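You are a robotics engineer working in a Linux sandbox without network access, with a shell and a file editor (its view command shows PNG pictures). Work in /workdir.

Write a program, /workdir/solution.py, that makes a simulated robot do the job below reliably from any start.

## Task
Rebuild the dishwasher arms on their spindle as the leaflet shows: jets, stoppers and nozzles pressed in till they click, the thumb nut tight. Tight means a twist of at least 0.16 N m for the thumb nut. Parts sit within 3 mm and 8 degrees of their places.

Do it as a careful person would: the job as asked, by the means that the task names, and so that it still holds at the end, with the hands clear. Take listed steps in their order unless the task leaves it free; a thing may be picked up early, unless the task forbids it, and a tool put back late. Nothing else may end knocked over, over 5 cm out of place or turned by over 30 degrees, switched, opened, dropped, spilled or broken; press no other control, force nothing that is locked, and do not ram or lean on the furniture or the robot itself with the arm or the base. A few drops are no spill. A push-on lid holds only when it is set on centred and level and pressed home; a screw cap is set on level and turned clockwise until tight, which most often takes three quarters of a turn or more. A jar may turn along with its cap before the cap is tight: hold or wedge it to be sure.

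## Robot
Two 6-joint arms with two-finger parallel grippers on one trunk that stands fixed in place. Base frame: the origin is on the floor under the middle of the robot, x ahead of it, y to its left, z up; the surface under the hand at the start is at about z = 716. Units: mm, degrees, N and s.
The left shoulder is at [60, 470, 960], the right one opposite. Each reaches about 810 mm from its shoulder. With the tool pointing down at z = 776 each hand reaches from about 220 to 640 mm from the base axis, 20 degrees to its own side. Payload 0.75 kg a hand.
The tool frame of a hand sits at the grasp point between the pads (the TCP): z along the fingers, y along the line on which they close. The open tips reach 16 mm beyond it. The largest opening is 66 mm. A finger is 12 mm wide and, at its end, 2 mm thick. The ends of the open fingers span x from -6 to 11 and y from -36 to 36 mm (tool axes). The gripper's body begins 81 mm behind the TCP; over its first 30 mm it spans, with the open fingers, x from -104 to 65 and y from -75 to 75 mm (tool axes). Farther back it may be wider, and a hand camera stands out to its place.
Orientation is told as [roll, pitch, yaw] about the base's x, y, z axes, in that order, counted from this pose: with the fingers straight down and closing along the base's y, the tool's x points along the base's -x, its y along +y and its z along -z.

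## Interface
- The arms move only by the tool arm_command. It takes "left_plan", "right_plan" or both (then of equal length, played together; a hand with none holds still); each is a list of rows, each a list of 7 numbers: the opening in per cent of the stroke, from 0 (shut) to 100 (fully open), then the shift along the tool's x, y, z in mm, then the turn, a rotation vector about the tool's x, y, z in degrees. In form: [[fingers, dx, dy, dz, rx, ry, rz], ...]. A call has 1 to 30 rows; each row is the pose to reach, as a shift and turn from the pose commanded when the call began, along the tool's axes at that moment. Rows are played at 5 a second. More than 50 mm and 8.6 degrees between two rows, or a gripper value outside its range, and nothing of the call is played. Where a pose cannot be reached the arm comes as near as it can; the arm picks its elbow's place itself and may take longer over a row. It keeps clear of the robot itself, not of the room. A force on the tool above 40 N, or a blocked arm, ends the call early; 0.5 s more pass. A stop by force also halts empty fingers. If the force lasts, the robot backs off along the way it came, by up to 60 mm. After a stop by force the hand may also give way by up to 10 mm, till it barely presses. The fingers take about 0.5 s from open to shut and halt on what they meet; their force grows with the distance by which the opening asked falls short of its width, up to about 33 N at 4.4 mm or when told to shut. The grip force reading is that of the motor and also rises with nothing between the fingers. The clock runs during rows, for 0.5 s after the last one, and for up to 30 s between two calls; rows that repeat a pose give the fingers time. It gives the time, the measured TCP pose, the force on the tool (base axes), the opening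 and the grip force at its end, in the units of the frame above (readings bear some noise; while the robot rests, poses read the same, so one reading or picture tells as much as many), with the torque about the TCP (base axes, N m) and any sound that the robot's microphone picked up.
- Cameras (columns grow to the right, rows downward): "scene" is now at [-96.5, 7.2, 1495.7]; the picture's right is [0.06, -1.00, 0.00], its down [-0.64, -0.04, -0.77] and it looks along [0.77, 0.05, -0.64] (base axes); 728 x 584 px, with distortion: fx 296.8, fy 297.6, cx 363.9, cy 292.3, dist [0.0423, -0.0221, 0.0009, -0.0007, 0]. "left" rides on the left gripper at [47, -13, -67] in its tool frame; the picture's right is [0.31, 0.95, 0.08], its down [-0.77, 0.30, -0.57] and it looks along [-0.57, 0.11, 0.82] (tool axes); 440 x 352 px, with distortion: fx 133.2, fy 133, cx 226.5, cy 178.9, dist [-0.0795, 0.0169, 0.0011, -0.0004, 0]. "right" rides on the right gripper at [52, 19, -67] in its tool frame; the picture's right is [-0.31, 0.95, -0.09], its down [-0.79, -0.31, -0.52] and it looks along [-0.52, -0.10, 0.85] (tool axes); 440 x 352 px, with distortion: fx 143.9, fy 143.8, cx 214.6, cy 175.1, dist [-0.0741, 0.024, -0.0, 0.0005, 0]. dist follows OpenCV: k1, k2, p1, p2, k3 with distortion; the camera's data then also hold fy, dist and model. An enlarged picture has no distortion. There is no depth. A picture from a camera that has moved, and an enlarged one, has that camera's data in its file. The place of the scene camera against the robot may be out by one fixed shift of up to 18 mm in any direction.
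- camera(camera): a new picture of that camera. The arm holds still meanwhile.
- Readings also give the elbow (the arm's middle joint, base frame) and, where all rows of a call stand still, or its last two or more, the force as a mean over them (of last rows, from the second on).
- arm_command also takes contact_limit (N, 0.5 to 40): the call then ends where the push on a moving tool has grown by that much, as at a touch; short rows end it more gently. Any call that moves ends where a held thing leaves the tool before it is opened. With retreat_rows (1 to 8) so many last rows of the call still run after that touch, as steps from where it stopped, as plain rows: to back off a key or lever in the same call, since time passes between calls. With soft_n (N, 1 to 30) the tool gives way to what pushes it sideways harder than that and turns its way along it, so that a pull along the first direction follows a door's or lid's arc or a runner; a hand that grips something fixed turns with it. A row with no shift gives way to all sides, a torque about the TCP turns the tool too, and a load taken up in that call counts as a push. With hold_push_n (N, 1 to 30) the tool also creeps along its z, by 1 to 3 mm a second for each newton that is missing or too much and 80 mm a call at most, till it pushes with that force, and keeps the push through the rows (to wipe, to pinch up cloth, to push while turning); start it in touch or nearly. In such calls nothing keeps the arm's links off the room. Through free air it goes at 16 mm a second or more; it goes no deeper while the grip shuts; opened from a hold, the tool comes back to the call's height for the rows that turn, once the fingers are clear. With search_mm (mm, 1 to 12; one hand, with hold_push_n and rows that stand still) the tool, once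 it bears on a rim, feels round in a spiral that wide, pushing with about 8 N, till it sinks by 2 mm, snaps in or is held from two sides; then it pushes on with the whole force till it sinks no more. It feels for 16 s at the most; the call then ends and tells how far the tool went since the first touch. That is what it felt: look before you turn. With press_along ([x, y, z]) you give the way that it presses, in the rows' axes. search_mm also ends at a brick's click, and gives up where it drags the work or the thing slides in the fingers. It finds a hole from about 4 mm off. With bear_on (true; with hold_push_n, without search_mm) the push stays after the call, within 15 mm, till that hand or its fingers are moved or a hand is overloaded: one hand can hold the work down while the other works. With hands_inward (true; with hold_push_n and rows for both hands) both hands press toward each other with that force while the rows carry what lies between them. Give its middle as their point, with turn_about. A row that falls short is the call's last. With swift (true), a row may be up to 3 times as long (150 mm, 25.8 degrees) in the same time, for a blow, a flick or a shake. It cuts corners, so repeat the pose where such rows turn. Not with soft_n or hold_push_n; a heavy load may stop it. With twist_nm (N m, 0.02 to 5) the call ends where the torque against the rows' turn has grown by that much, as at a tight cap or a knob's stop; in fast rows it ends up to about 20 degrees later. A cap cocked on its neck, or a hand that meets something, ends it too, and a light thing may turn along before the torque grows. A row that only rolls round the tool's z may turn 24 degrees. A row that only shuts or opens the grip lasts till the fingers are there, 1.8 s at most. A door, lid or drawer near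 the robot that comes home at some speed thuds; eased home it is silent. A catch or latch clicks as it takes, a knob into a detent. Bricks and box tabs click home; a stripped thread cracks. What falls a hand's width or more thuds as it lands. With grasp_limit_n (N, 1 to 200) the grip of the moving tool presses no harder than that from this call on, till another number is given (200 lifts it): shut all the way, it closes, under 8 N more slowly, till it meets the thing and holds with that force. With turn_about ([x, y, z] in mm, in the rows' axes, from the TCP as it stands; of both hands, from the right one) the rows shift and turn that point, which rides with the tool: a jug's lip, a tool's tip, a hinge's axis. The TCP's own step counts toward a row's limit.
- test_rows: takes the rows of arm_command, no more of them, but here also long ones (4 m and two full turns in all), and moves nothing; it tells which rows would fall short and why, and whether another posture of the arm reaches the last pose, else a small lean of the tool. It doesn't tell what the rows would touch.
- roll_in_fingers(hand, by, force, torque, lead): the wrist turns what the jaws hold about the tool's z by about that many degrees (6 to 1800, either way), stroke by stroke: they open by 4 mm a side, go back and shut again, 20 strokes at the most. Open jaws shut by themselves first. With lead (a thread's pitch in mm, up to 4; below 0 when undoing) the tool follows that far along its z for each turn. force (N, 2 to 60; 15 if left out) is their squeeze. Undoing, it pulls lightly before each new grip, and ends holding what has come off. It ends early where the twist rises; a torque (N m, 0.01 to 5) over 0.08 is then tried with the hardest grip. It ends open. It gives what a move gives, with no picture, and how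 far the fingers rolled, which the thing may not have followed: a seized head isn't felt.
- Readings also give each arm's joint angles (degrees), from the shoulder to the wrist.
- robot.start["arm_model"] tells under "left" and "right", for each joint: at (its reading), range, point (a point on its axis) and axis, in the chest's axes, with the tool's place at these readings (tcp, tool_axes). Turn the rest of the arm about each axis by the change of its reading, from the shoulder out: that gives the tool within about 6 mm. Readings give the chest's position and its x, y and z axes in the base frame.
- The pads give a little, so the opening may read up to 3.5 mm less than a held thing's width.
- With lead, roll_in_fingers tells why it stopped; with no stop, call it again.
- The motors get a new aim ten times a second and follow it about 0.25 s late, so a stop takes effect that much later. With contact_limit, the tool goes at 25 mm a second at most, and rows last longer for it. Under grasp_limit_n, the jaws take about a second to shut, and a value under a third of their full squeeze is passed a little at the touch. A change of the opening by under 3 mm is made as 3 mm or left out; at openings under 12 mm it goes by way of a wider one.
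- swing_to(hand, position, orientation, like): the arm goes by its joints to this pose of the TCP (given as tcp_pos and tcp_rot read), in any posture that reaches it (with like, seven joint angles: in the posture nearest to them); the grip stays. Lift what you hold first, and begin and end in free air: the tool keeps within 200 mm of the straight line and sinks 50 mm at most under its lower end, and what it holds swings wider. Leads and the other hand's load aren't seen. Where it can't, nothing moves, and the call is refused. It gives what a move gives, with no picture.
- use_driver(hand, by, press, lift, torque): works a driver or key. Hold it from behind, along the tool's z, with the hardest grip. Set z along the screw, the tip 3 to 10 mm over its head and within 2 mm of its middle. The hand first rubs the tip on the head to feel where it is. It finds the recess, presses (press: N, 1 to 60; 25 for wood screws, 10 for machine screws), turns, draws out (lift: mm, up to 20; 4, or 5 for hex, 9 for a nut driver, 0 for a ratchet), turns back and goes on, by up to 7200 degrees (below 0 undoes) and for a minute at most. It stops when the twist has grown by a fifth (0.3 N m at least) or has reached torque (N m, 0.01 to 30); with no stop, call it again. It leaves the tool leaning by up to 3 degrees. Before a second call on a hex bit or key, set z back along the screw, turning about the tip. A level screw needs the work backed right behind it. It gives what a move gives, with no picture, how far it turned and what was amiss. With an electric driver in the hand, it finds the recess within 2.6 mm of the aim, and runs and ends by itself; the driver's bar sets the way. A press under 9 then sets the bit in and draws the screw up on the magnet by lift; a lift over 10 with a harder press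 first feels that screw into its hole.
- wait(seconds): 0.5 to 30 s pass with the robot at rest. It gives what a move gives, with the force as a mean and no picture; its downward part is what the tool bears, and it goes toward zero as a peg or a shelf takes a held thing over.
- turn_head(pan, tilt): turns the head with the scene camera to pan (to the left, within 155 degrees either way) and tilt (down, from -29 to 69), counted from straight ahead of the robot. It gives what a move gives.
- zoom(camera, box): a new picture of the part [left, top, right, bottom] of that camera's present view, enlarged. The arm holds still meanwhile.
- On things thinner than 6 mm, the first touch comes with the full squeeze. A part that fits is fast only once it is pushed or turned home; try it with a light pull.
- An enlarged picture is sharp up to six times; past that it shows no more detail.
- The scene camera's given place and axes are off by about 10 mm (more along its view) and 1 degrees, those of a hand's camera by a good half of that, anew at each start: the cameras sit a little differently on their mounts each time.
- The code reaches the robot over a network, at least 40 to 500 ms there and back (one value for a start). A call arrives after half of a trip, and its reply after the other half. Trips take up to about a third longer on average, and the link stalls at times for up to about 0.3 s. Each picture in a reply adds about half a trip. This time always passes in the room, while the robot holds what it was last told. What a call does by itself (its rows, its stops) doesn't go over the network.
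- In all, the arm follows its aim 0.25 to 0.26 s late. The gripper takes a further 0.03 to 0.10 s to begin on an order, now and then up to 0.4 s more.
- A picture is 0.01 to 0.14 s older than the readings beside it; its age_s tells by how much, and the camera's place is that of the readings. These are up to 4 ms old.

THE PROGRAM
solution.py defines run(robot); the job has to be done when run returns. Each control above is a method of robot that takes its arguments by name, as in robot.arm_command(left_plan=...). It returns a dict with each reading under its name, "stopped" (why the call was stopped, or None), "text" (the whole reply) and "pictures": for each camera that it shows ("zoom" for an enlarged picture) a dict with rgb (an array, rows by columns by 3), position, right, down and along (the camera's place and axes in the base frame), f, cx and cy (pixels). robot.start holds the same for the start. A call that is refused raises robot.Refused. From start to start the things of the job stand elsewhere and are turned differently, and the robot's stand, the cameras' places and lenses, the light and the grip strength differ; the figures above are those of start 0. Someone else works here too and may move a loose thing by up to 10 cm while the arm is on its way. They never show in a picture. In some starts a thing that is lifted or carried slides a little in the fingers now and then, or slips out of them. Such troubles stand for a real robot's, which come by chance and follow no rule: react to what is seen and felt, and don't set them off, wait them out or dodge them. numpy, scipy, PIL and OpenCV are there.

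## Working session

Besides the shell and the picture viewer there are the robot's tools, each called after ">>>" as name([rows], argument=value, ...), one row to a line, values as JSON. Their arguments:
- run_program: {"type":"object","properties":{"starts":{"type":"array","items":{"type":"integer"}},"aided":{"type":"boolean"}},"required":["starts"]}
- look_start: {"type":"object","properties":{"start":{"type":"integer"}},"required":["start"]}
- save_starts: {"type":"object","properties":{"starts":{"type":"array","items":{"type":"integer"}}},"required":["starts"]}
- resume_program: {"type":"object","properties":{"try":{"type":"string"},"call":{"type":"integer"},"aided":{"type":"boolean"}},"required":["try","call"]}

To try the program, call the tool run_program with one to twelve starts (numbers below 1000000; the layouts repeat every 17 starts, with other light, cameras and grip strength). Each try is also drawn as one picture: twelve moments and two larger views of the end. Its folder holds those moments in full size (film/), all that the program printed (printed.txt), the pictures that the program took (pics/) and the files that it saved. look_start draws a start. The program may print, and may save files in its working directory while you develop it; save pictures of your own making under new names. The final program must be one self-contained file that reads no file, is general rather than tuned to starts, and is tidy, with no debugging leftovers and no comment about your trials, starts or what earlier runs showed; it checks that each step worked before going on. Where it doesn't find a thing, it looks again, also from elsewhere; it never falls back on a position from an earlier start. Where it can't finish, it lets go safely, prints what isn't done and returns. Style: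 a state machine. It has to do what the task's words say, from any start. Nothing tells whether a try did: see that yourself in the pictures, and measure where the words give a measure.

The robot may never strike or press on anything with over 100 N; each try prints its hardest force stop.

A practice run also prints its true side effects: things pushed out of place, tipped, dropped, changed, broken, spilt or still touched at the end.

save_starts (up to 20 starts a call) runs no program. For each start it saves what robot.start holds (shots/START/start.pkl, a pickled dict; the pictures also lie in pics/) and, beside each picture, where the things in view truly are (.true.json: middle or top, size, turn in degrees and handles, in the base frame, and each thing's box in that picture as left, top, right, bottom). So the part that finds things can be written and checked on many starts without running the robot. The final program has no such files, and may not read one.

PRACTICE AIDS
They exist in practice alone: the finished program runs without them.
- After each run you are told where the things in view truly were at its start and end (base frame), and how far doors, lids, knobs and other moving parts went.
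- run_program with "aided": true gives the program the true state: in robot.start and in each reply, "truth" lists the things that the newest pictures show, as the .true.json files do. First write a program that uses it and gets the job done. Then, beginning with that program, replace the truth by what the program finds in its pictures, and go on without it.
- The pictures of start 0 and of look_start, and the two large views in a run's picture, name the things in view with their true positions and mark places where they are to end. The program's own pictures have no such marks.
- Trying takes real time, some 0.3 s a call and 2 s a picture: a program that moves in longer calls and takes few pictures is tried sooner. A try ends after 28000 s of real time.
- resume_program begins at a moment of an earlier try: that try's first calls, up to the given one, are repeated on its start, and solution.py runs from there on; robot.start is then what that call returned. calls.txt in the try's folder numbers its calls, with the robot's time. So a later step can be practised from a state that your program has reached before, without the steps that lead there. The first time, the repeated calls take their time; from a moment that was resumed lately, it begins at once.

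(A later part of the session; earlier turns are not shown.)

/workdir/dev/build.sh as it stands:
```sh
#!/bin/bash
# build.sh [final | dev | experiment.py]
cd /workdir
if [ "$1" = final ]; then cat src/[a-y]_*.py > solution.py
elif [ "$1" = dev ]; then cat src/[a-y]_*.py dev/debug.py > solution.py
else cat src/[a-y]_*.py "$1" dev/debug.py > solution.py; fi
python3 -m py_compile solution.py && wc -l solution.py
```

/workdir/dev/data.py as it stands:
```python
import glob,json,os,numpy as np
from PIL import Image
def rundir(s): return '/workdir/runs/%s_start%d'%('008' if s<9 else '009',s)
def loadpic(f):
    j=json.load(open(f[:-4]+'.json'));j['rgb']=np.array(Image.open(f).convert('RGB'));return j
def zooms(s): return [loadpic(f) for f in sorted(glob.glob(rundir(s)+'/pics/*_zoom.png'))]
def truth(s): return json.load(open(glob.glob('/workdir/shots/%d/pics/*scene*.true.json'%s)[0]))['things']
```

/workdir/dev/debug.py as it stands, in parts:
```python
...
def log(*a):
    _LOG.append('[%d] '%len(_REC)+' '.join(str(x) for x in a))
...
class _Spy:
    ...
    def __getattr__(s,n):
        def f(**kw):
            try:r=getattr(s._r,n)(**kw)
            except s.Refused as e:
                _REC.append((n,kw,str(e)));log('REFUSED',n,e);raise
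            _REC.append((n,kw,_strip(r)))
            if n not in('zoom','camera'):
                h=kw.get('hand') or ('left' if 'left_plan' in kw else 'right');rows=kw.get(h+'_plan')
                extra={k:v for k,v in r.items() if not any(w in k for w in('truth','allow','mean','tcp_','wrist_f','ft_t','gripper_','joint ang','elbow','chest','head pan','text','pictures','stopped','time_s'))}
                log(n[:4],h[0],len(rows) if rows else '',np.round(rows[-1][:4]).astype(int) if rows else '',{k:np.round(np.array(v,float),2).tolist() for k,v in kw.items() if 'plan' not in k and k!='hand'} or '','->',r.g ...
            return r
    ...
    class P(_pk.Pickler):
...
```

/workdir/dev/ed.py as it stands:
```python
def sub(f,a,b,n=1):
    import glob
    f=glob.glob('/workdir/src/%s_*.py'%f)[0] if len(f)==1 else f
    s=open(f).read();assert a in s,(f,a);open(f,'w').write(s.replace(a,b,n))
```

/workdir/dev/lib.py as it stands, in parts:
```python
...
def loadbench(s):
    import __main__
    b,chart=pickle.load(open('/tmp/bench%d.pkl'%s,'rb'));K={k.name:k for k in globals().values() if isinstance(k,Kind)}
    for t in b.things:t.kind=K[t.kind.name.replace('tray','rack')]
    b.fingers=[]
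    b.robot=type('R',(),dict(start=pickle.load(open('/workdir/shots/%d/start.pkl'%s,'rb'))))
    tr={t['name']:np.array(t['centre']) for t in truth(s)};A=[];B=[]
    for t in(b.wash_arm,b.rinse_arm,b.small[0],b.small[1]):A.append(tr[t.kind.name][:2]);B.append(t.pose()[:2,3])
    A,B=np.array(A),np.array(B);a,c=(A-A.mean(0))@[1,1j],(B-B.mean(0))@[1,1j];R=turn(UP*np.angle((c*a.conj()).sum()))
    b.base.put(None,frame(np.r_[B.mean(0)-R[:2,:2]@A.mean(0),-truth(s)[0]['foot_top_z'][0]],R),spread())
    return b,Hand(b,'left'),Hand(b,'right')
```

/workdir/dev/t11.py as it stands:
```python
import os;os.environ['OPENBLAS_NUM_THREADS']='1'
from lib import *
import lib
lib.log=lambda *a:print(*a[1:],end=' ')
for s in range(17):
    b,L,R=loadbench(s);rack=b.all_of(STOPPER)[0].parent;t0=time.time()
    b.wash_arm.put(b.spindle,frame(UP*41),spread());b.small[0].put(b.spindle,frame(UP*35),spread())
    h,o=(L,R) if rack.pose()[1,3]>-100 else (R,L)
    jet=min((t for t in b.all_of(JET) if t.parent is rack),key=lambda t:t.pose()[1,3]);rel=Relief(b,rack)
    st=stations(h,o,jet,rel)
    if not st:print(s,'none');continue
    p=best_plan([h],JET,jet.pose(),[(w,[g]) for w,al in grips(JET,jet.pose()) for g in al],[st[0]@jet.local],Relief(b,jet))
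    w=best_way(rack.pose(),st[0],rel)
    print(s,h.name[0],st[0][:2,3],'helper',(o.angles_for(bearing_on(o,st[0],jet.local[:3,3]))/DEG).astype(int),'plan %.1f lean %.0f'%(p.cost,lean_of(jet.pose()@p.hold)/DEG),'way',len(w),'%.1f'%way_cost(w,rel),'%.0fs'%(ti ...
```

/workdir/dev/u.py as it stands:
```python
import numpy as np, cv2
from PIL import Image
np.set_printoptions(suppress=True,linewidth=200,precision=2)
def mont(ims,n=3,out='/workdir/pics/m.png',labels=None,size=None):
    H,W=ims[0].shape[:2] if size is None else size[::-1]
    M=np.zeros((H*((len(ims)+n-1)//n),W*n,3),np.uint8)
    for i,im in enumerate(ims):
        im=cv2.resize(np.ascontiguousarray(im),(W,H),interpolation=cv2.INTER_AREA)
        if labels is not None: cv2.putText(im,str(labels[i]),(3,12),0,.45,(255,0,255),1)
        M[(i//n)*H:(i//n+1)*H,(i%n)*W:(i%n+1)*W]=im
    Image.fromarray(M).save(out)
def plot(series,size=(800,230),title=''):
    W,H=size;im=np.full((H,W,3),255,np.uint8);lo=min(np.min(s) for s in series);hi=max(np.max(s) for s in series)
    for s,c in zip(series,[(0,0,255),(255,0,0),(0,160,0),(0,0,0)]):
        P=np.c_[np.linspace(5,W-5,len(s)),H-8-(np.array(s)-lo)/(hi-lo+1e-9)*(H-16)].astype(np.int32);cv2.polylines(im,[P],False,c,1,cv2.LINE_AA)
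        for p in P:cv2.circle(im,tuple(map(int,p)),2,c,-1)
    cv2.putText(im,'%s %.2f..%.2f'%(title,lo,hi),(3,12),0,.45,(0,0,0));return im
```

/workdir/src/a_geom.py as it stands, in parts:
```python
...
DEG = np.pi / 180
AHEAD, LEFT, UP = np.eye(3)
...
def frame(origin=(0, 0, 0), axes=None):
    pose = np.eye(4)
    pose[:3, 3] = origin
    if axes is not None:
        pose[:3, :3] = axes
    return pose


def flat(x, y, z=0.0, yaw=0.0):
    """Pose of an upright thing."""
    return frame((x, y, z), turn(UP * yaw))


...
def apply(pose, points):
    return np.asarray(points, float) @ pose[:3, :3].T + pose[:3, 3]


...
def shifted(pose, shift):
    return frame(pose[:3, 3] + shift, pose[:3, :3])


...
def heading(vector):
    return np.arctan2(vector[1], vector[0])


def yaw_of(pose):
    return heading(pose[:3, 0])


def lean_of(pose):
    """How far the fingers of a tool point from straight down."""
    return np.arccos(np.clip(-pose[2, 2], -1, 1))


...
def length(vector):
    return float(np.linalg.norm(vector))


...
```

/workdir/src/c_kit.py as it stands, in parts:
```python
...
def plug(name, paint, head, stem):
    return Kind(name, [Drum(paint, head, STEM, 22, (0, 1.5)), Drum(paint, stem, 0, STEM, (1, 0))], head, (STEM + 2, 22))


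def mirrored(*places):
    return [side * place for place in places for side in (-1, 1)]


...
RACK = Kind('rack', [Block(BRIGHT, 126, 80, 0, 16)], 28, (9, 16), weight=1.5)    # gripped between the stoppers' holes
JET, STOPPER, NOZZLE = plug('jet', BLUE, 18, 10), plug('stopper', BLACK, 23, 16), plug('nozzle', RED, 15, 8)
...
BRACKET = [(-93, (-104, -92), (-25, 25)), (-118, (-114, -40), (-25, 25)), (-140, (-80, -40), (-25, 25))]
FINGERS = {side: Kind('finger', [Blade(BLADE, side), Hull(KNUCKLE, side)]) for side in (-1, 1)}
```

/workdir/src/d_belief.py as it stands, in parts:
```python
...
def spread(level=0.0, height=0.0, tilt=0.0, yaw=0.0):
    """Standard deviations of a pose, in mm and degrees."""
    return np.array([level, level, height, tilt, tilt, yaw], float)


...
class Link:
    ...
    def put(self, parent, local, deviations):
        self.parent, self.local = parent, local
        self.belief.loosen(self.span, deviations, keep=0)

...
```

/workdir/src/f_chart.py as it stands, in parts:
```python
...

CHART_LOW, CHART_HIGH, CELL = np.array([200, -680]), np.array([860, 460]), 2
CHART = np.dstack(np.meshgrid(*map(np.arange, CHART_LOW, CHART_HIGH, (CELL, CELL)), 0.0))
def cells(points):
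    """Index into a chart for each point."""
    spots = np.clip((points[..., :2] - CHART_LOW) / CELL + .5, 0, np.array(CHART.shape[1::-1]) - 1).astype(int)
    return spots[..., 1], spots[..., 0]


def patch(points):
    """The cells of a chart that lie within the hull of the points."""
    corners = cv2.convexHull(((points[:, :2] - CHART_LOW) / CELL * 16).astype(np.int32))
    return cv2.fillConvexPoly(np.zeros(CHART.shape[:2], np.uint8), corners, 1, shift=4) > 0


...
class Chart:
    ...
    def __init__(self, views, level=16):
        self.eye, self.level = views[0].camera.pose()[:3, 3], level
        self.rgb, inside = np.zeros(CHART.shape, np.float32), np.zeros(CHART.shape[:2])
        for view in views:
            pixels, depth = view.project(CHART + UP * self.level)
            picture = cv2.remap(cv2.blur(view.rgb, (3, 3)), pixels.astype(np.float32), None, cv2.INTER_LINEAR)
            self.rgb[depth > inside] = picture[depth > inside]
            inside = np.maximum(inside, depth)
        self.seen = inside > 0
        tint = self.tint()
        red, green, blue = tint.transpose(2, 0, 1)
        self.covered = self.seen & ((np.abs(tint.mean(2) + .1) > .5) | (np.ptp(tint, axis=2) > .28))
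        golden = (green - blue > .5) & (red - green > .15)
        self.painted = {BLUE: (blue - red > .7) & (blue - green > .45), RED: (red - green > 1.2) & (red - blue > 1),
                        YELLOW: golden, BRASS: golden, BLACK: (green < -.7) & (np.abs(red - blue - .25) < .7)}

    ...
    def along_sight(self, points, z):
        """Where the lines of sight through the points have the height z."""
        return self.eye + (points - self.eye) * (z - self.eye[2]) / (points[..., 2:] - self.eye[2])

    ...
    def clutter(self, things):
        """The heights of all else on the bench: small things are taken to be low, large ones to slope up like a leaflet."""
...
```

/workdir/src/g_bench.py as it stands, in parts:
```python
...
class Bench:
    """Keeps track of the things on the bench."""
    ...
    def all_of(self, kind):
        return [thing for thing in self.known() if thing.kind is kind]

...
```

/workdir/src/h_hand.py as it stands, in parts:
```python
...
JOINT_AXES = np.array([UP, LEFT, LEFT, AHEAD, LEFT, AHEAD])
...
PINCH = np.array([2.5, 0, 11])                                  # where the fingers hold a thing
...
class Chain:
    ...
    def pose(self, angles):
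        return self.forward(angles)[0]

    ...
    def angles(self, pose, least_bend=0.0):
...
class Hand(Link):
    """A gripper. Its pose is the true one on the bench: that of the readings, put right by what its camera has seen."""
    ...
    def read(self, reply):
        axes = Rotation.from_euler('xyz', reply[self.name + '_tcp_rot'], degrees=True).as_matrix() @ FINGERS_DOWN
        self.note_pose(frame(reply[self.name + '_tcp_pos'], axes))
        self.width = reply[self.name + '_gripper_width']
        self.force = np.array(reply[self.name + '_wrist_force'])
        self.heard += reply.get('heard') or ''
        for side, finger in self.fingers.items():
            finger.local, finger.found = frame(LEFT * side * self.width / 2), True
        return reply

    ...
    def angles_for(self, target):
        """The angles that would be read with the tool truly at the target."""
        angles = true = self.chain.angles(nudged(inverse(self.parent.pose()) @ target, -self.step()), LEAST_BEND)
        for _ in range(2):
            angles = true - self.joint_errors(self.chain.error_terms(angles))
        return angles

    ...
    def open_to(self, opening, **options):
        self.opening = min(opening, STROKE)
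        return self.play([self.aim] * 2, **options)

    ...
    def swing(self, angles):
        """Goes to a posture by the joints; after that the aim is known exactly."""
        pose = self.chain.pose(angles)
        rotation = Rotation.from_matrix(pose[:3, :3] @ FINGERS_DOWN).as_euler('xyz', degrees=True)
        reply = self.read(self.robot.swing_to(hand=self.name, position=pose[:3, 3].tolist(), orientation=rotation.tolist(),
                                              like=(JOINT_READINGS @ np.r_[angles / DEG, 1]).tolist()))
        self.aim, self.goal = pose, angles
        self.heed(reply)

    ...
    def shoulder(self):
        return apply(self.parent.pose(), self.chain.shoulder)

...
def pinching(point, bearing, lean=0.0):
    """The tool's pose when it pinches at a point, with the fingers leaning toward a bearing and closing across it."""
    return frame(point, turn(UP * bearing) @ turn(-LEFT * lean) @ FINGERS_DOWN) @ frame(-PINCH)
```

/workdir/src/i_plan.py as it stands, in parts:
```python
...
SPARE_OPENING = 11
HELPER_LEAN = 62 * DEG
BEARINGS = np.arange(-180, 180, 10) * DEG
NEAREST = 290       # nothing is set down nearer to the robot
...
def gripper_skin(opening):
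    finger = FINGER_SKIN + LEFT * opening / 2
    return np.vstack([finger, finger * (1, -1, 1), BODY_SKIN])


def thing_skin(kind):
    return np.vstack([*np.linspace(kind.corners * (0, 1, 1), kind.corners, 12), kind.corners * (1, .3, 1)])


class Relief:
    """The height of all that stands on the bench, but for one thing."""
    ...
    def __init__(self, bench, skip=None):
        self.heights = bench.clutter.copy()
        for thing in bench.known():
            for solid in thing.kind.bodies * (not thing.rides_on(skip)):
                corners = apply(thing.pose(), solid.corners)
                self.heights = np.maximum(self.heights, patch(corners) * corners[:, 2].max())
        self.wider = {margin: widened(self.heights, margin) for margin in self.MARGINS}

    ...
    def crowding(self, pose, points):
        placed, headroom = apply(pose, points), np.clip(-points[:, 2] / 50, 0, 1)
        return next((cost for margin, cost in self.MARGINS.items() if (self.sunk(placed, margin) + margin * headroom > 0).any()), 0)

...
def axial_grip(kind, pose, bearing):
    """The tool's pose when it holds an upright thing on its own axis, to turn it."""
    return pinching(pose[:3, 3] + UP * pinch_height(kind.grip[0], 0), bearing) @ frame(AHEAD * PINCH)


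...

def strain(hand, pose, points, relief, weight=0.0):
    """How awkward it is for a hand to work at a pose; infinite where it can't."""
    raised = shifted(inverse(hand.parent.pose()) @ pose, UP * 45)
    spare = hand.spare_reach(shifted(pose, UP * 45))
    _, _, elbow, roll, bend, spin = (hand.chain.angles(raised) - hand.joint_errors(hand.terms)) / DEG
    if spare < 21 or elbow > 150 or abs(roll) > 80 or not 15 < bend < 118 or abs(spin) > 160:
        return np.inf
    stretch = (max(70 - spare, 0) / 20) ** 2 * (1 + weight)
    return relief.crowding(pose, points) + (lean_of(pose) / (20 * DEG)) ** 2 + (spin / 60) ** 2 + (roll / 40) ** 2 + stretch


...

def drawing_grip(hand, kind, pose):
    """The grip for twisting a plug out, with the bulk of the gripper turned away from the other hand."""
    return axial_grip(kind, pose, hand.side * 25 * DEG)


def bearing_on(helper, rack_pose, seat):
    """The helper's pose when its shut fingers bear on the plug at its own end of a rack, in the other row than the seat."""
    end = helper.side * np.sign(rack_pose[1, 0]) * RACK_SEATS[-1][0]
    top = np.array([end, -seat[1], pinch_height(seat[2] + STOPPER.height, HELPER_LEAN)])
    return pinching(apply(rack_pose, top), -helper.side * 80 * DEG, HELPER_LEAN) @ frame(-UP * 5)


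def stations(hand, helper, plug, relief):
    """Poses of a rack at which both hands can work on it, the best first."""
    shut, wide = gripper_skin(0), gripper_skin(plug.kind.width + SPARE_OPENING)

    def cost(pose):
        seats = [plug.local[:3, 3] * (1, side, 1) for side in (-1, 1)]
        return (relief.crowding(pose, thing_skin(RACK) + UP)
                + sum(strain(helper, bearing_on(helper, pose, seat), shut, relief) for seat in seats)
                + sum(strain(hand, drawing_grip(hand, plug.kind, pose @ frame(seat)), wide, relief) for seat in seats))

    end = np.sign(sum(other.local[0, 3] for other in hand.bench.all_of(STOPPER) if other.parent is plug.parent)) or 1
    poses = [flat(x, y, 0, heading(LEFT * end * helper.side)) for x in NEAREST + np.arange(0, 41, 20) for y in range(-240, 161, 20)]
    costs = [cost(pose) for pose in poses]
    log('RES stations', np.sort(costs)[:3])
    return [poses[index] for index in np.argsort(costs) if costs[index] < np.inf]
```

```bash
cd /workdir && python3 - <<'E'
import sys;sys.path.insert(0,'dev')
from ed import sub
sub('h','''        reply = self.read(self.robot.swing_to(hand=self.name, position=pose[:3, 3].tolist(), orientation=rotation.tolist(),
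                                              like=(JOINT_READINGS @ np.r_[angles / DEG, 1]).tolist()))
''','''        joints = self.joints + np.insert((angles - self.angles) / DEG * np.where(JOINT_AXES[:, 1], 1, -self.side), 2, 0)
        reply = self.read(self.robot.swing_to(hand=self.name, position=pose[:3, 3].tolist(), orientation=rotation.tolist(),
                                              like=joints.tolist()))
''')
sub('h','''        self.width = reply[self.name + '_gripper_width']
''','''        self.width, self.joints = reply[self.name + '_gripper_width'], reply[self.name + '_joint angles']
''')
s=open('src/i_plan.py').read()
s=s.replace("def strain(hand, pose, points, relief, weight=0.0):","def strain(hand, pose, points, relief, weight=0.0, bends=(15, 118)):").replace("not 15 < bend < 118","not bends[0] < bend < bends[1]").replace("HELPER_LEAN = 62 * DEG\n","")
s=s[:s.index('def drawing_grip')]+'''def drawing_grip(hand, kind, pose):
    """The grip for twisting a plug out, with the bulk of the gripper turned away from the other hand."""
    return axial_grip(kind, pose, hand.side * 50 * DEG)


def steadying_grip(helper, anchor, plug):
    """The grip on a stopper that keeps its rack down. The wrist is bent upward, to keep the gripper clear of the other one."""
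    return pinching(anchor[:3, 3] + UP * 19, heading(plug[:3, 3] - anchor[:3, 3] - LEFT * helper.side * 160), 60 * DEG)


def stations(hand, helper, plug, anchor, relief):
    """Poses of a rack at which one hand can draw a plug while the other holds the anchor, the best first."""
    points = gripper_skin(STOPPER.width + SPARE_OPENING)

    def cost(pose):
        total = relief.crowding(pose, thing_skin(RACK) + UP)
        for side in (-1, 1):
            drawn, held = (pose @ frame(thing.local[:3, 3] * (1, side, 1)) for thing in (plug, anchor))
            total += strain(hand, drawing_grip(hand, plug.kind, drawn), points, relief)
            total += strain(helper, steadying_grip(helper, held, drawn), points, relief, bends=(-90, -25))
        return total

    yaw = heading(LEFT * anchor.local[0, 3] * helper.side)
    poses = [flat(x, y, 0, yaw) for x in NEAREST + np.arange(0, 41, 20) for y in range(-160, 161, 20)]
    costs = [cost(pose) for pose in poses]
    log('RES stations', np.sort(costs)[:3])
    return [poses[index] for index in np.argsort(costs) if costs[index] < np.inf]


'''
open('src/i_plan.py','w').write(s)
sub('dev/t11.py','st=stations(h,o,jet,rel)','an=max(b.all_of(STOPPER),key=lambda t:length((t.local-jet.local)[:3,3]));st=stations(h,o,jet,an,rel)')
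sub('dev/t11.py','bearing_on(o,st[0],jet.local[:3,3]))/DEG).astype(int)','steadying_grip(o,st[0]@an.local,st[0]@jet.local))/DEG).astype(int),int(h.angles_for(drawing_grip(h,JET,st[0]@jet.local))[5]/DEG)')
E
cd dev; python3 t11.py
```

```text
[inf inf inf] 0 none
[inf inf inf] 1 none
[inf inf inf] 2 none
[inf inf inf] 3 none
[inf inf inf] 4 none
[34.49 34.59 34.73] 5 l [290.  40.] helper [ 47 -30  89 -75 -46  34] -114 plan 0.5 lean 5 way 3 1.7 0s
[30.91 31.   31.14] 6 r [290. -60.] helper [-60 -34 107  20 -43  -7] 107 plan 0.0 lean 0 way 3 3.9 0s
[31.24 31.33 31.47] 7 l [290.  40.] helper [ 59 -34 104 -28 -41  10] -107 plan 2.7 lean 5 way 2 1.6 0s
[30.51 30.61 30.75] 8 l [290.  40.] helper [ 47 -31  91 -72 -45  33] -109 plan 2.0 lean 5 way 2 2.1 0s
[inf inf inf] 9 none
[inf inf inf] 10 none
[30.59 30.74 30.94] 11 l [290.  60.] helper [ 43 -30  93 -73 -47  30] -110 plan 1.3 lean 5 way 2 1.5 0s
[inf inf inf] 12 none
[30.67 32.12 32.39] 13 r [310. -20.] helper [-55 -38 114  27 -46  -7] 105 plan 0.8 lean 5 way 2 3.3 0s
[inf inf inf] 14 none
[inf inf inf] 15 none
[31.07 31.16   inf] 16 r [290. -60.] helper [-59 -35 105  27 -41 -10] 105 plan 0.1 lean 0 way 2 2.7 0s
```

```bash
cd /workdir/dev && cat > t14.py <<'E'
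from lib import *
ims=[]
for s in(0,1,2,3,9,15):
    b,L,R=loadbench(s);rack=b.all_of(STOPPER)[0].parent
    b.wash_arm.put(b.spindle,frame(UP*41),spread());b.small[0].put(b.spindle,frame(UP*35),spread())
    h,o=(L,R) if rack.pose()[1,3]>-100 else (R,L);rel=Relief(b,rack)
    im=np.dstack([(np.sqrt(rel.heights/280)*255).astype(np.uint8)]*3);P=flat(290,-60*o.side,0,np.pi/2*o.side)
    im[patch(apply(P,RACK.corners))]=(0,120,0)
    for sd in(1,-1):
        G=steadying_grip(o,P@frame((45,22*sd,6)),P@frame((0,-22*sd,6)));q=apply(G,gripper_skin(34));q=q[q[:,2]<35];im[cells(q)]=(255,0,0) if sd>0 else (0,200,255);print(s,sd,(o.angles_for(shifted(G,UP*45))/DEG).astype(int),q[:,2].min().round(),rel.crowding(G,gripper_skin(34)),o.shoulder())
    ims.append(im[150:500,:170].transpose(1,0,2)[::-1,::-1])
mont(ims,2,size=(525,255))
E
python3 t14.py
```

```text
0 1 [ 48 -34  87 -83 -46  43] 12.0 0.7 [  45.54 -469.53  243.9 ]
0 -1 [ 62 -41 106 -28 -36  13] 12.0 inf [  45.54 -469.53  243.9 ]
1 1 [-60 -44 110  27 -38 -12] 12.0 0.7 [ 54.08 452.21 239.8 ]
1 -1 [-46 -37  92  82 -47 -40] 12.0 inf [ 54.08 452.21 239.8 ]
2 1 [-59 -45 113  24 -40  -9] 12.0 0.7 [ 67.94 443.76 240.1 ]
2 -1 [-44 -38  96  79 -47 -37] 12.0 inf [ 67.94 443.76 240.1 ]
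3 1 [-62 -41 103  22 -33 -11] 12.0 0.7 [ 64.92 491.19 242.  ]
3 -1 [-48 -34  86  81 -44 -44] 12.0 inf [ 64.92 491.19 242.  ]
9 1 [-58 -42 108  30 -37 -14] 12.0 0.7 [ 38.43 453.16 243.  ]
9 -1 [-44 -35  89  85 -48 -42] 12.0 inf [ 38.43 453.16 243.  ]
15 1 [-64 -44 111  19 -38  -8] 12.0 inf [ 85.09 463.67 241.1 ]
15 -1 [-48 -38  95  76 -45 -37] 12.0 inf [ 85.09 463.67 241.1 ]
```

View /workdir/pics/m.png

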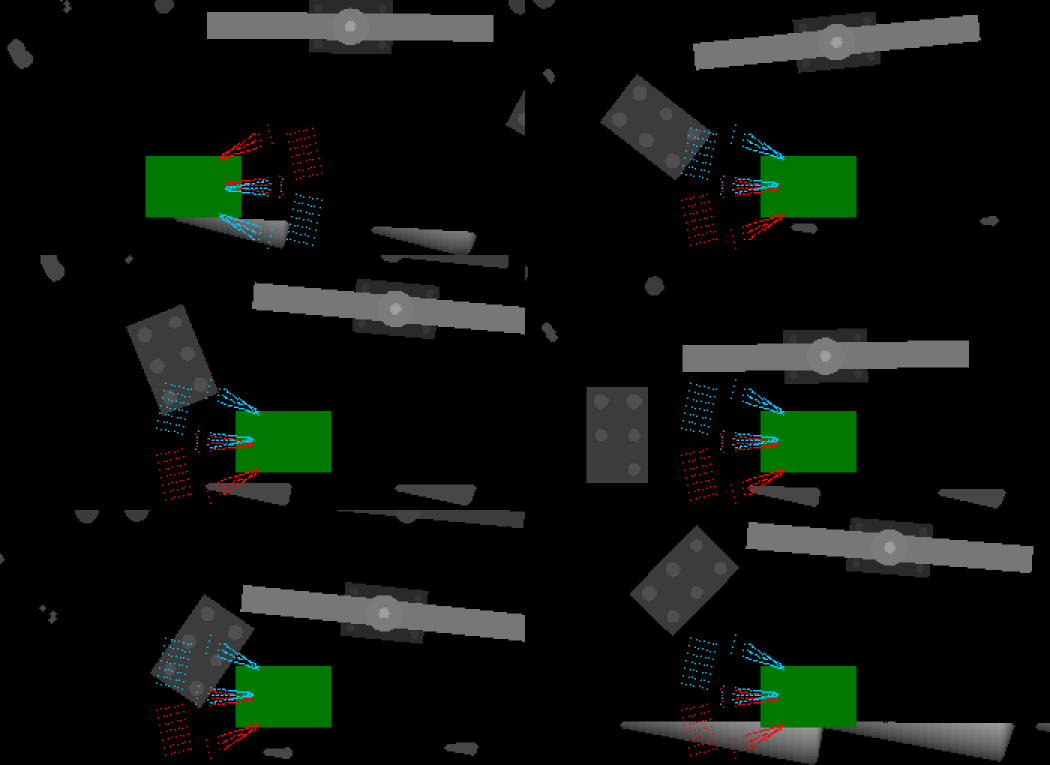

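```bash
cd /workdir && cat > dev/x11.py <<'E'


def run(robot):
    b=Bench(robot);R,L=Hand(b,'right'),Hand(b,'left')
    for h in(R,L):h.swing(h.home)
    def probe(h,d,n=30,step=5):
        rows=[np.r_[50,h.aim[:3,:3].T@d*step*(i+1),0,0,0].tolist() for i in range(n)]
        r=robot.test_rows(**{h.name+'_plan':rows});return r['text'][:150].replace('\n',' ')
    R.open_to(18);L.open_to(24)
    for z in(760,815,835,855):
        R.swing(R.chain.angles(pinching(np.array([330,-200.,z]),0)));log('RES platform',z,probe(R,-AHEAD))
    for brg in(-90,-50,-10):
        R.swing(R.chain.angles(pinching(np.array([350,-100.,880]),brg*DEG)@frame(AHEAD*PINCH)))
        for lean,dx in((60,0),(60,44),(60,-44),(52,0),(52,44)):
            try:L.swing(L.chain.angles(pinching(np.array([350+dx,50.,881]),-80*DEG,lean*DEG)))
            except robot.Refused:continue
            log('RES hands',brg,lean,dx,np.round(L.joints)[4:],probe(L,-LEFT))
E
dev/build.sh dev/x11.py
```

```text
1544 solution.py
```

>>> run_program(starts=[16], aided=true)

```text
start 16: the program ran to its end; ended at 7 s after 6 calls; force stops 0; side effects: none; picture: runs/027_start16/film.png
truly, at the start (base frame, mm): thrust washer middle [630.0, 163.0, 729.0], turned -107.0 degrees; wash arm middle [556.0, -108.0, 739.0], turned -87.0 degrees; spacer bush middle [522.0, 267.0, 734.0], turned -75.0 degrees; rinse arm middle [607.0, -57.0, 736.0], turned -89.0 degrees; wash jet middle [360.0, 196.0, 743.0], turned 104.0 degrees; wash jet middle [390.0, -333.0, 743.0], turned 129.0 degrees; wash jet middle [364.0, -390.0, 743.0], turned 3.0 degrees; wash jet middle [343.0, 156.0, 743.0], turned -109.0 degrees; wash jet middle [443.0, 162.0, 743.0], turned 9.0 degrees; wash jet middle [406.0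, -374.0, 743.0], turned 95.0 degrees; clean-out stopper middle [432.0, -317.0, 743.0], turned -134.0 degrees; clean-out stopper middle [448.0, -358.0, 743.0], turned -44.0 degrees; rinse nozzle middle [348.0, -349.0, 743.0], turned 106.0 degrees; rinse nozzle middle [402.0, 179.0, 743.0], turned -152.0 degrees; rinse nozzle middle [385.0, 138.0, 743.0], turned -132.0 degrees; rinse nozzle middle [426.0, 121.0, 743.0], turned -32.0 degrees
truly, at the end (base frame, mm): thrust washer middle [630.0, 163.0, 729.0], turned -107.0 degrees; wash arm middle [556.0, -108.0, 739.0], turned -87.0 degrees; spacer bush middle [522.0, 267.0, 734.0], turned -75.0 degrees; rinse arm middle [607.0, -57.0, 736.0], turned -89.0 degrees; wash jet middle [360.0, 196.0, 743.0], turned 104.0 degrees; wash jet middle [390.0, -333.0, 743.0], turned 129.0 degrees; wash jet middle [364.0, -390.0, 743.0], turned 3.0 degrees; wash jet middle [343.0, 156.0, 743.0], turned -109.0 degrees; wash jet middle [443.0, 162.0, 743.0], turned 9.0 degrees; wash jet middle [406.0, -374.0, 743.0], turned 95.0 degrees; clean-out stopper middle [432.0, -317.0, 743.0], turned -134.0 degrees; clean-out stopper middle [448.0, -358.0, 743.0], turned -44.0 degrees; rinse nozzle middle [348.0, -349.0, 743.0], turned 106.0 degrees; rinse nozzle middle [402.0, 179.0, 743.0], turned -152.0 degrees; rinse nozzle middle [385.0, 138.0, 743.0], turned -132.0 degrees; rinse nozzle middle [426.0, 121.0, 743.0], turned -32.0 degrees
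    result = getattr(arr, method)(*args, **kwds)
TypeError: loop of ufunc does not support argument 0 of type NoneType which has no callable rint method
```

```bash
cd /workdir && dev/sm 027 "RES\|REFU\|TROU"
```

```text
027_start16
 R.swing(R.chain.angles(pinching(np.array([330,-200.,z]),0)));log('platform',z,probe(R,-AHEAD))
```

```bash
cd /workdir && sed -i "s/if n not in('zoom','camera'):/if n not in('zoom','camera','test_rows'):/" dev/debug.py && dev/build.sh dev/x11.py
```

```text
1544 solution.py
```

>>> run_program(starts=[16], aided=true)

```text
start 16: the program ran to its end; ended at 49 s after 45 calls; force stops 0; side effects: none; picture: runs/028_start16/film.png
truly, at the start (base frame, mm): thrust washer middle [630.0, 163.0, 729.0], turned -107.0 degrees; wash arm middle [556.0, -108.0, 739.0], turned -87.0 degrees; spacer bush middle [522.0, 267.0, 734.0], turned -75.0 degrees; rinse arm middle [607.0, -57.0, 736.0], turned -89.0 degrees; wash jet middle [360.0, 196.0, 743.0], turned 104.0 degrees; wash jet middle [390.0, -333.0, 743.0], turned 129.0 degrees; wash jet middle [364.0, -390.0, 743.0], turned 3.0 degrees; wash jet middle [343.0, 156.0, 743.0], turned -109.0 degrees; wash jet middle [443.0, 162.0, 743.0], turned 9.0 degrees; wash jet middle [406.0, -374.0, 743.0], turned 95.0 degrees; clean-out stopper middle [432.0, -317.0, 743.0], turned -134.0 degrees; clean-out stopper middle [448.0, -358.0, 743.0], turned -44.0 degrees; rinse nozzle middle [348.0, -349.0, 743.0], turned 106.0 degrees; rinse nozzle middle [402.0, 179.0, 743.0], turned -152.0 degrees; rinse nozzle middle [385.0, 138.0, 743.0], turned -132.0 degrees; rinse nozzle middle [426.0, 121.0, 743.0], turned -32.0 degrees
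truly, at the end (base frame, mm): thrust washer middle [630.0, 163.0, 729.0], turned -107.0 degrees; wash arm middle [556.0, -108.0, 739.0], turned -87.0 degrees; spacer bush middle [522.0, 267.0, 734.0], turned -75.0 degrees; rinse arm middle [607.0, -57.0, 736.0], turned -89.0 degrees; wash jet middle [360.0, 196.0, 743.0], turned 104.0 degrees; wash jet middle [390.0, -333.0, 743.0], turned 129.0 degrees; wash jet middle [364.0, -390.0, 743.0], turned 3.0 degrees; wash jet middle [343.0, 156.0, 743.0], turned -109.0 degrees; wash jet middle [443.0, 162.0, 743.0], turned 9.0 degrees; wash jet middle [406.0, -374.0, 743.0], turned 95.0 degrees; clean-out stopper middle [432.0, -317.0, 743.0], turned -134.0 degrees; clean-out stopper middle [448.0, -358.0, 743.0], turned -44.0 degrees; rinse nozzle middle [348.0, -349.0, 743.0], turned 106.0 degrees; rinse nozzle middle [402.0, 179.0, 743.0], turned -152.0 degrees; rinse nozzle middle [385.0, 138.0, 743.0], turned -132.0 degrees; rinse nozzle middle [426.0, 121.0, 743.0], turned -32.0 degrees
```

```bash
cd /workdir && dev/sm 028 "RES\|REFU\|TROU"
```

```text
028_start16
[6] platform 760 right hand would fall short: row 26 27 28 29 30 (row 26: the arm would meet the robot's body; short by 4 mm and 0 degrees; no clear posture re
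[8] platform 815 right hand would fall short: row 29 30 (row 29: the arm would meet the robot's body; short by 5 mm and 0 degrees; no clear posture reaches the la
[10] platform 835 right hand would fall short: row 30 (row 30: the arm would meet the robot's body; short by 5 mm and 0 degrees; no clear posture reaches the last p
[12] platform 855 every row is in reach
[15] hands -90 60 0 [-68 -34 43.] every row is in reach
[17] hands -90 60 44 [-78 -36 51.] every row is in reach
[19] hands -90 60 -44 [-58 -33 35.] every row is in reach
[21] hands -90 52 0 [-88 -27 64.] left hand would fall short: row 26 27 28 29 30 (row 26: the arm would meet the other arm; short by 6 mm and 0 degrees; no clear posture reache
[23] hands -90 52 44 [82 30 -108.] left hand would fall short: row 28 29 30 (row 28: the arm would meet the other arm; short by 6 mm and 0 degrees; no clear posture reaches the la
[26] hands -50 60 0 [-67 -34 42.] every row is in reach
[28] hands -50 60 44 [-77 -36 50.] every row is in reach
[30] hands -50 60 -44 [-57 -33 35.] every row is in reach
[32] hands -50 52 0 [-88 -27 64.] left hand would fall short: row 26 27 28 29 30 (row 26: the arm would meet the other arm; short by 6 mm and 0 degrees; no clear posture reache
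[34] hands -50 52 44 [83 30 -109.] left hand would fall short: row 28 29 30 (row 28: the arm would meet the other arm; short by 6 mm and 0 degrees; no clear posture reaches the la
[37] hands -10 60 0 [-68 -34 42.] every row is in reach
[39] hands -10 60 44 [-77 -36 50.] every row is in reach
[41] hands -10 60 -44 [-57 -33 35.] every row is in reach
[43] hands -10 52 0 [-88 -27 64.] left hand would fall short: row 26 27 28 29 30 (row 26: the arm would meet the other arm; short by 6 mm and 0 degrees; no clear posture reache
[45] hands -10 52 44 [83 30 -109.] left hand would fall short: row 28 29 30 (row 28: the arm would meet the other arm; short by 6 mm and 0 degrees; no clear posture reaches the la
```

```bash
cd /workdir && python3 - <<'E'
import sys;sys.path.insert(0,'dev')
from ed import sub
sub('f','np.array([200, -680])','np.array([140, -680])')
sub('f','''        self.seen = inside > 0
''','''        deck = apply(views[0].camera.parent.pose(), DECK + 12 * AHEAD)
        self.seen = (inside > 0) & ~patch(self.along_sight(deck, level))
''')
sub('c','''FINGERS = {''','''DECK = np.array([(x, y, 845) for x in (0, 185) for y in mirrored(700)])    # the top that the arms stand on, in the base frame
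FINGERS = {''')
sub('i','''        self.heights = bench.clutter.copy()
''','''        deck = apply(bench.base.pose(), DECK)
        self.heights = np.maximum(bench.clutter, patch(deck) * deck[:, 2].max())
''')
s=open('src/i_plan.py').read()
s=s[:s.index('def drawing_grip')]+'''def drawing_grip(hand, kind, pose):
    """The grip for twisting a plug out, with the bulk of the gripper turned away from the other hand."""
    return axial_grip(kind, pose, hand.side * 40 * DEG)


def steadying(helper, rack, pose, plugs, relief):
    """For each plug, the cost and the pose of a grip on a stopper that keeps the rack down and leaves room to twist the plug.

    The helper comes in flat, with its wrist bent upward, to stay clear of the other gripper.
    """
    points, best = gripper_skin(STOPPER.width + SPARE_OPENING), dict.fromkeys(plugs, (np.inf, None, None))
    anchors = [thing for thing in helper.bench.all_of(STOPPER) if thing.parent is rack]
    for anchor, skew, lean in itertools.product(anchors, (-15, 0, 15), (54, 60)):
        spot = apply(pose @ anchor.local, UP * 19)
        grip = pinching(spot, heading(-anchor.local[0, 3] * pose[:3, 0]) + skew * DEG, lean * DEG)
        cost, placed = strain(helper, grip, points, relief, bends=(-90, -22)), apply(grip, points)
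        for plug in plugs:
            away = np.linalg.norm((placed - apply(pose, plug.local[:3, 3]))[:, :2], axis=1)
            room = (away - np.interp(placed[:, 2], *SWEPT)).min()
            if room > 5 and cost + 60 / room < best[plug][0]:
                best[plug] = cost + 60 / room, anchor, grip
    return best


def stations(hand, helper, rack, plugs, relief):
    """Poses of a rack at which one hand can draw the plugs while the other steadies it, the best first."""
    def cost(pose):
        total = relief.crowding(pose, thing_skin(RACK) + UP)
        for plug in plugs:
            total += strain(hand, drawing_grip(hand, plug.kind, pose @ plug.local), points, relief)
        return total if total == np.inf else total + sum(best[0] for best in steadying(helper, rack, pose, plugs, relief).values())

    points = np.vstack([apply(flat(0, 0, 0, angle), gripper_skin(30)) for angle in (-TWIST, 0, TWIST)])
    poses = [flat(x, y, 0, (end + helper.side * skew) * DEG) for x in range(280, 381, 20) for y in range(-140, 141, 20)
             for end in (-90, 90) for skew in (0, 15, 30, 45)]
    costs = [cost(pose) for pose in poses]
    log('RES stations', np.sort(costs)[:3], np.isfinite(costs).sum())
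    return [poses[index] for index in np.argsort(costs) if costs[index] < np.inf]


'''
s=s.replace("BEARINGS = ","TWIST = 40 * DEG    # each way, to draw a tight plug\nSWEPT = [16, 80, 95, 153, 160], [15, 45, 86, 86, 55]    # heights, and the radius that a twisting gripper takes up there\nBEARINGS = ",1)
open('src/i_plan.py','w').write(s)
sub('dev/lib.py',"    b.fingers=[]\n","    b.fingers=[];b.clutter=np.pad(b.clutter,((0,0),(30,0)));b.clutter[:,:65]=0\n")
s=open('dev/t11.py').read()
s=s.replace("an=max(b.all_of(STOPPER),key=lambda t:length((t.local-jet.local)[:3,3]));st=stations(h,o,jet,an,rel)","J=[t for t in b.all_of(JET) if t.parent is rack];st=stations(h,o,rack,J,rel)")
a=s.index("'helper'");c=s.index("'plan %")
s=s[:a]+"int(yaw_of(st[0])/DEG),[(int(c),int(lean_of(g)/DEG+.1),*(o.angles_for(g)/DEG).astype(int)[3:5].tolist()) for c,_,g in steadying(o,rack,st[0],J,rel).values()],"+s[c:]
open('dev/t11.py','w').write(s)
E
cd dev; python3 t11.py
```

```text
[34.57 34.89 35.01] 158 0 l [360.  40.] 45 [(10, 54, -7, -28), (8, 54, -7, -28), (8, 54, -7, -28)] plan 0.9 lean 0 way 2 1.5 3s
[23.24 23.32 23.61] 92 1 r [360. -20.] -75 [(9, 54, 4, -33), (8, 54, 4, -33)] plan 0.6 lean 5 way 3 3.5 2s
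[13.36 13.41 13.46] 97 2 r [360. -60.] -45 [(10, 54, 2, -30)] plan 0.5 lean 0 way 3 3.9 1s
[43.29 43.76 44.95] 29 3 r [300. -40.] -75 [(12, 60, 24, -39), (9, 54, 28, -30), (13, 60, 24, -39)] plan 0.9 lean 5 way 3 3.1 1s
[13.14 13.22 13.27] 108 4 r [360. -60.] 119 [(10, 54, 23, -30)] plan 0.9 lean 5 way 3 4.3 1s
[21.54 21.67 21.78] 175 5 l [360.  20.] -135 [(8, 54, -6, -28), (8, 54, -6, -28)] plan 3.4 lean 0 way 3 2.4 2s
[23.91 24.15 25.12] 123 6 r [360. -60.] -75 [(8, 54, -4, -28), (10, 54, -4, -28)] plan 0.1 lean 0 way 3 4.2 2s
[23.53 24.35 24.91] 189 7 l [360.  20.] 45 [(10, 54, -6, -28), (8, 54, -6, -28)] plan 0.5 lean 0 way 2 1.0 2s
[35.43 35.64 36.1 ] 170 8 l [340.  20.] 59 [(11, 54, -35, -31), (8, 54, 0, -29), (8, 54, 0, -29)] plan 3.4 lean 5 way 2 2.4 3s
[29.   29.47 30.  ] 17 9 r [300. -60.] -75 [(13, 54, 0, -29), (9, 54, 0, -29)] plan 0.0 lean 0 way 3 4.1 1s
[24.51 24.8  25.05] 116 10 r [360. -40.] -75 [(10, 54, -2, -30), (8, 54, -2, -30)] plan 0.2 lean 5 way 3 11.6 2s
[49.38 50.01 50.17] 124 11 l [340.  80.] 45 [(13, 54, 2, -28), (8, 54, 2, -28), (10, 54, 2, -28), (8, 54, 2, -28)] plan 9.0 lean 15 way 2 1.5 3s
[24.78 24.88 25.51] 91 12 r [320. -80.] -90 [(9, 54, 27, -26), (10, 54, 27, -26)] plan 0.2 lean 0 way 3 3.9 2s
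[34.74 36.46 36.85] 99 13 r [360. -40.] 135 [(8, 54, -1, -30), (10, 54, -1, -30), (8, 54, -1, -30)] plan 2.7 lean 0 way 2 3.7 2s
[29.46 29.61 29.96] 67 14 r [340. -60.] 135 [(10, 54, -1, -28), (13, 60, -1, -38)] plan 1.0 lean 5 way 3 4.3 1s
[50.34 50.62 51.17] 107 15 r [360. -60.] -59 [(11, 54, 35, -30), (8, 54, 0, -28), (12, 54, 0, -28), (8, 54, 0, -28)] plan 0.7 lean 5 way 3 4.6 3s
[39.71 40.46 40.77] 121 16 r [360. -40.] -75 [(13, 54, 0, -28), (10, 54, 0, -28), (8, 54, 0, -28)] plan 0.8 lean 0 way 3 3.2 2s
```

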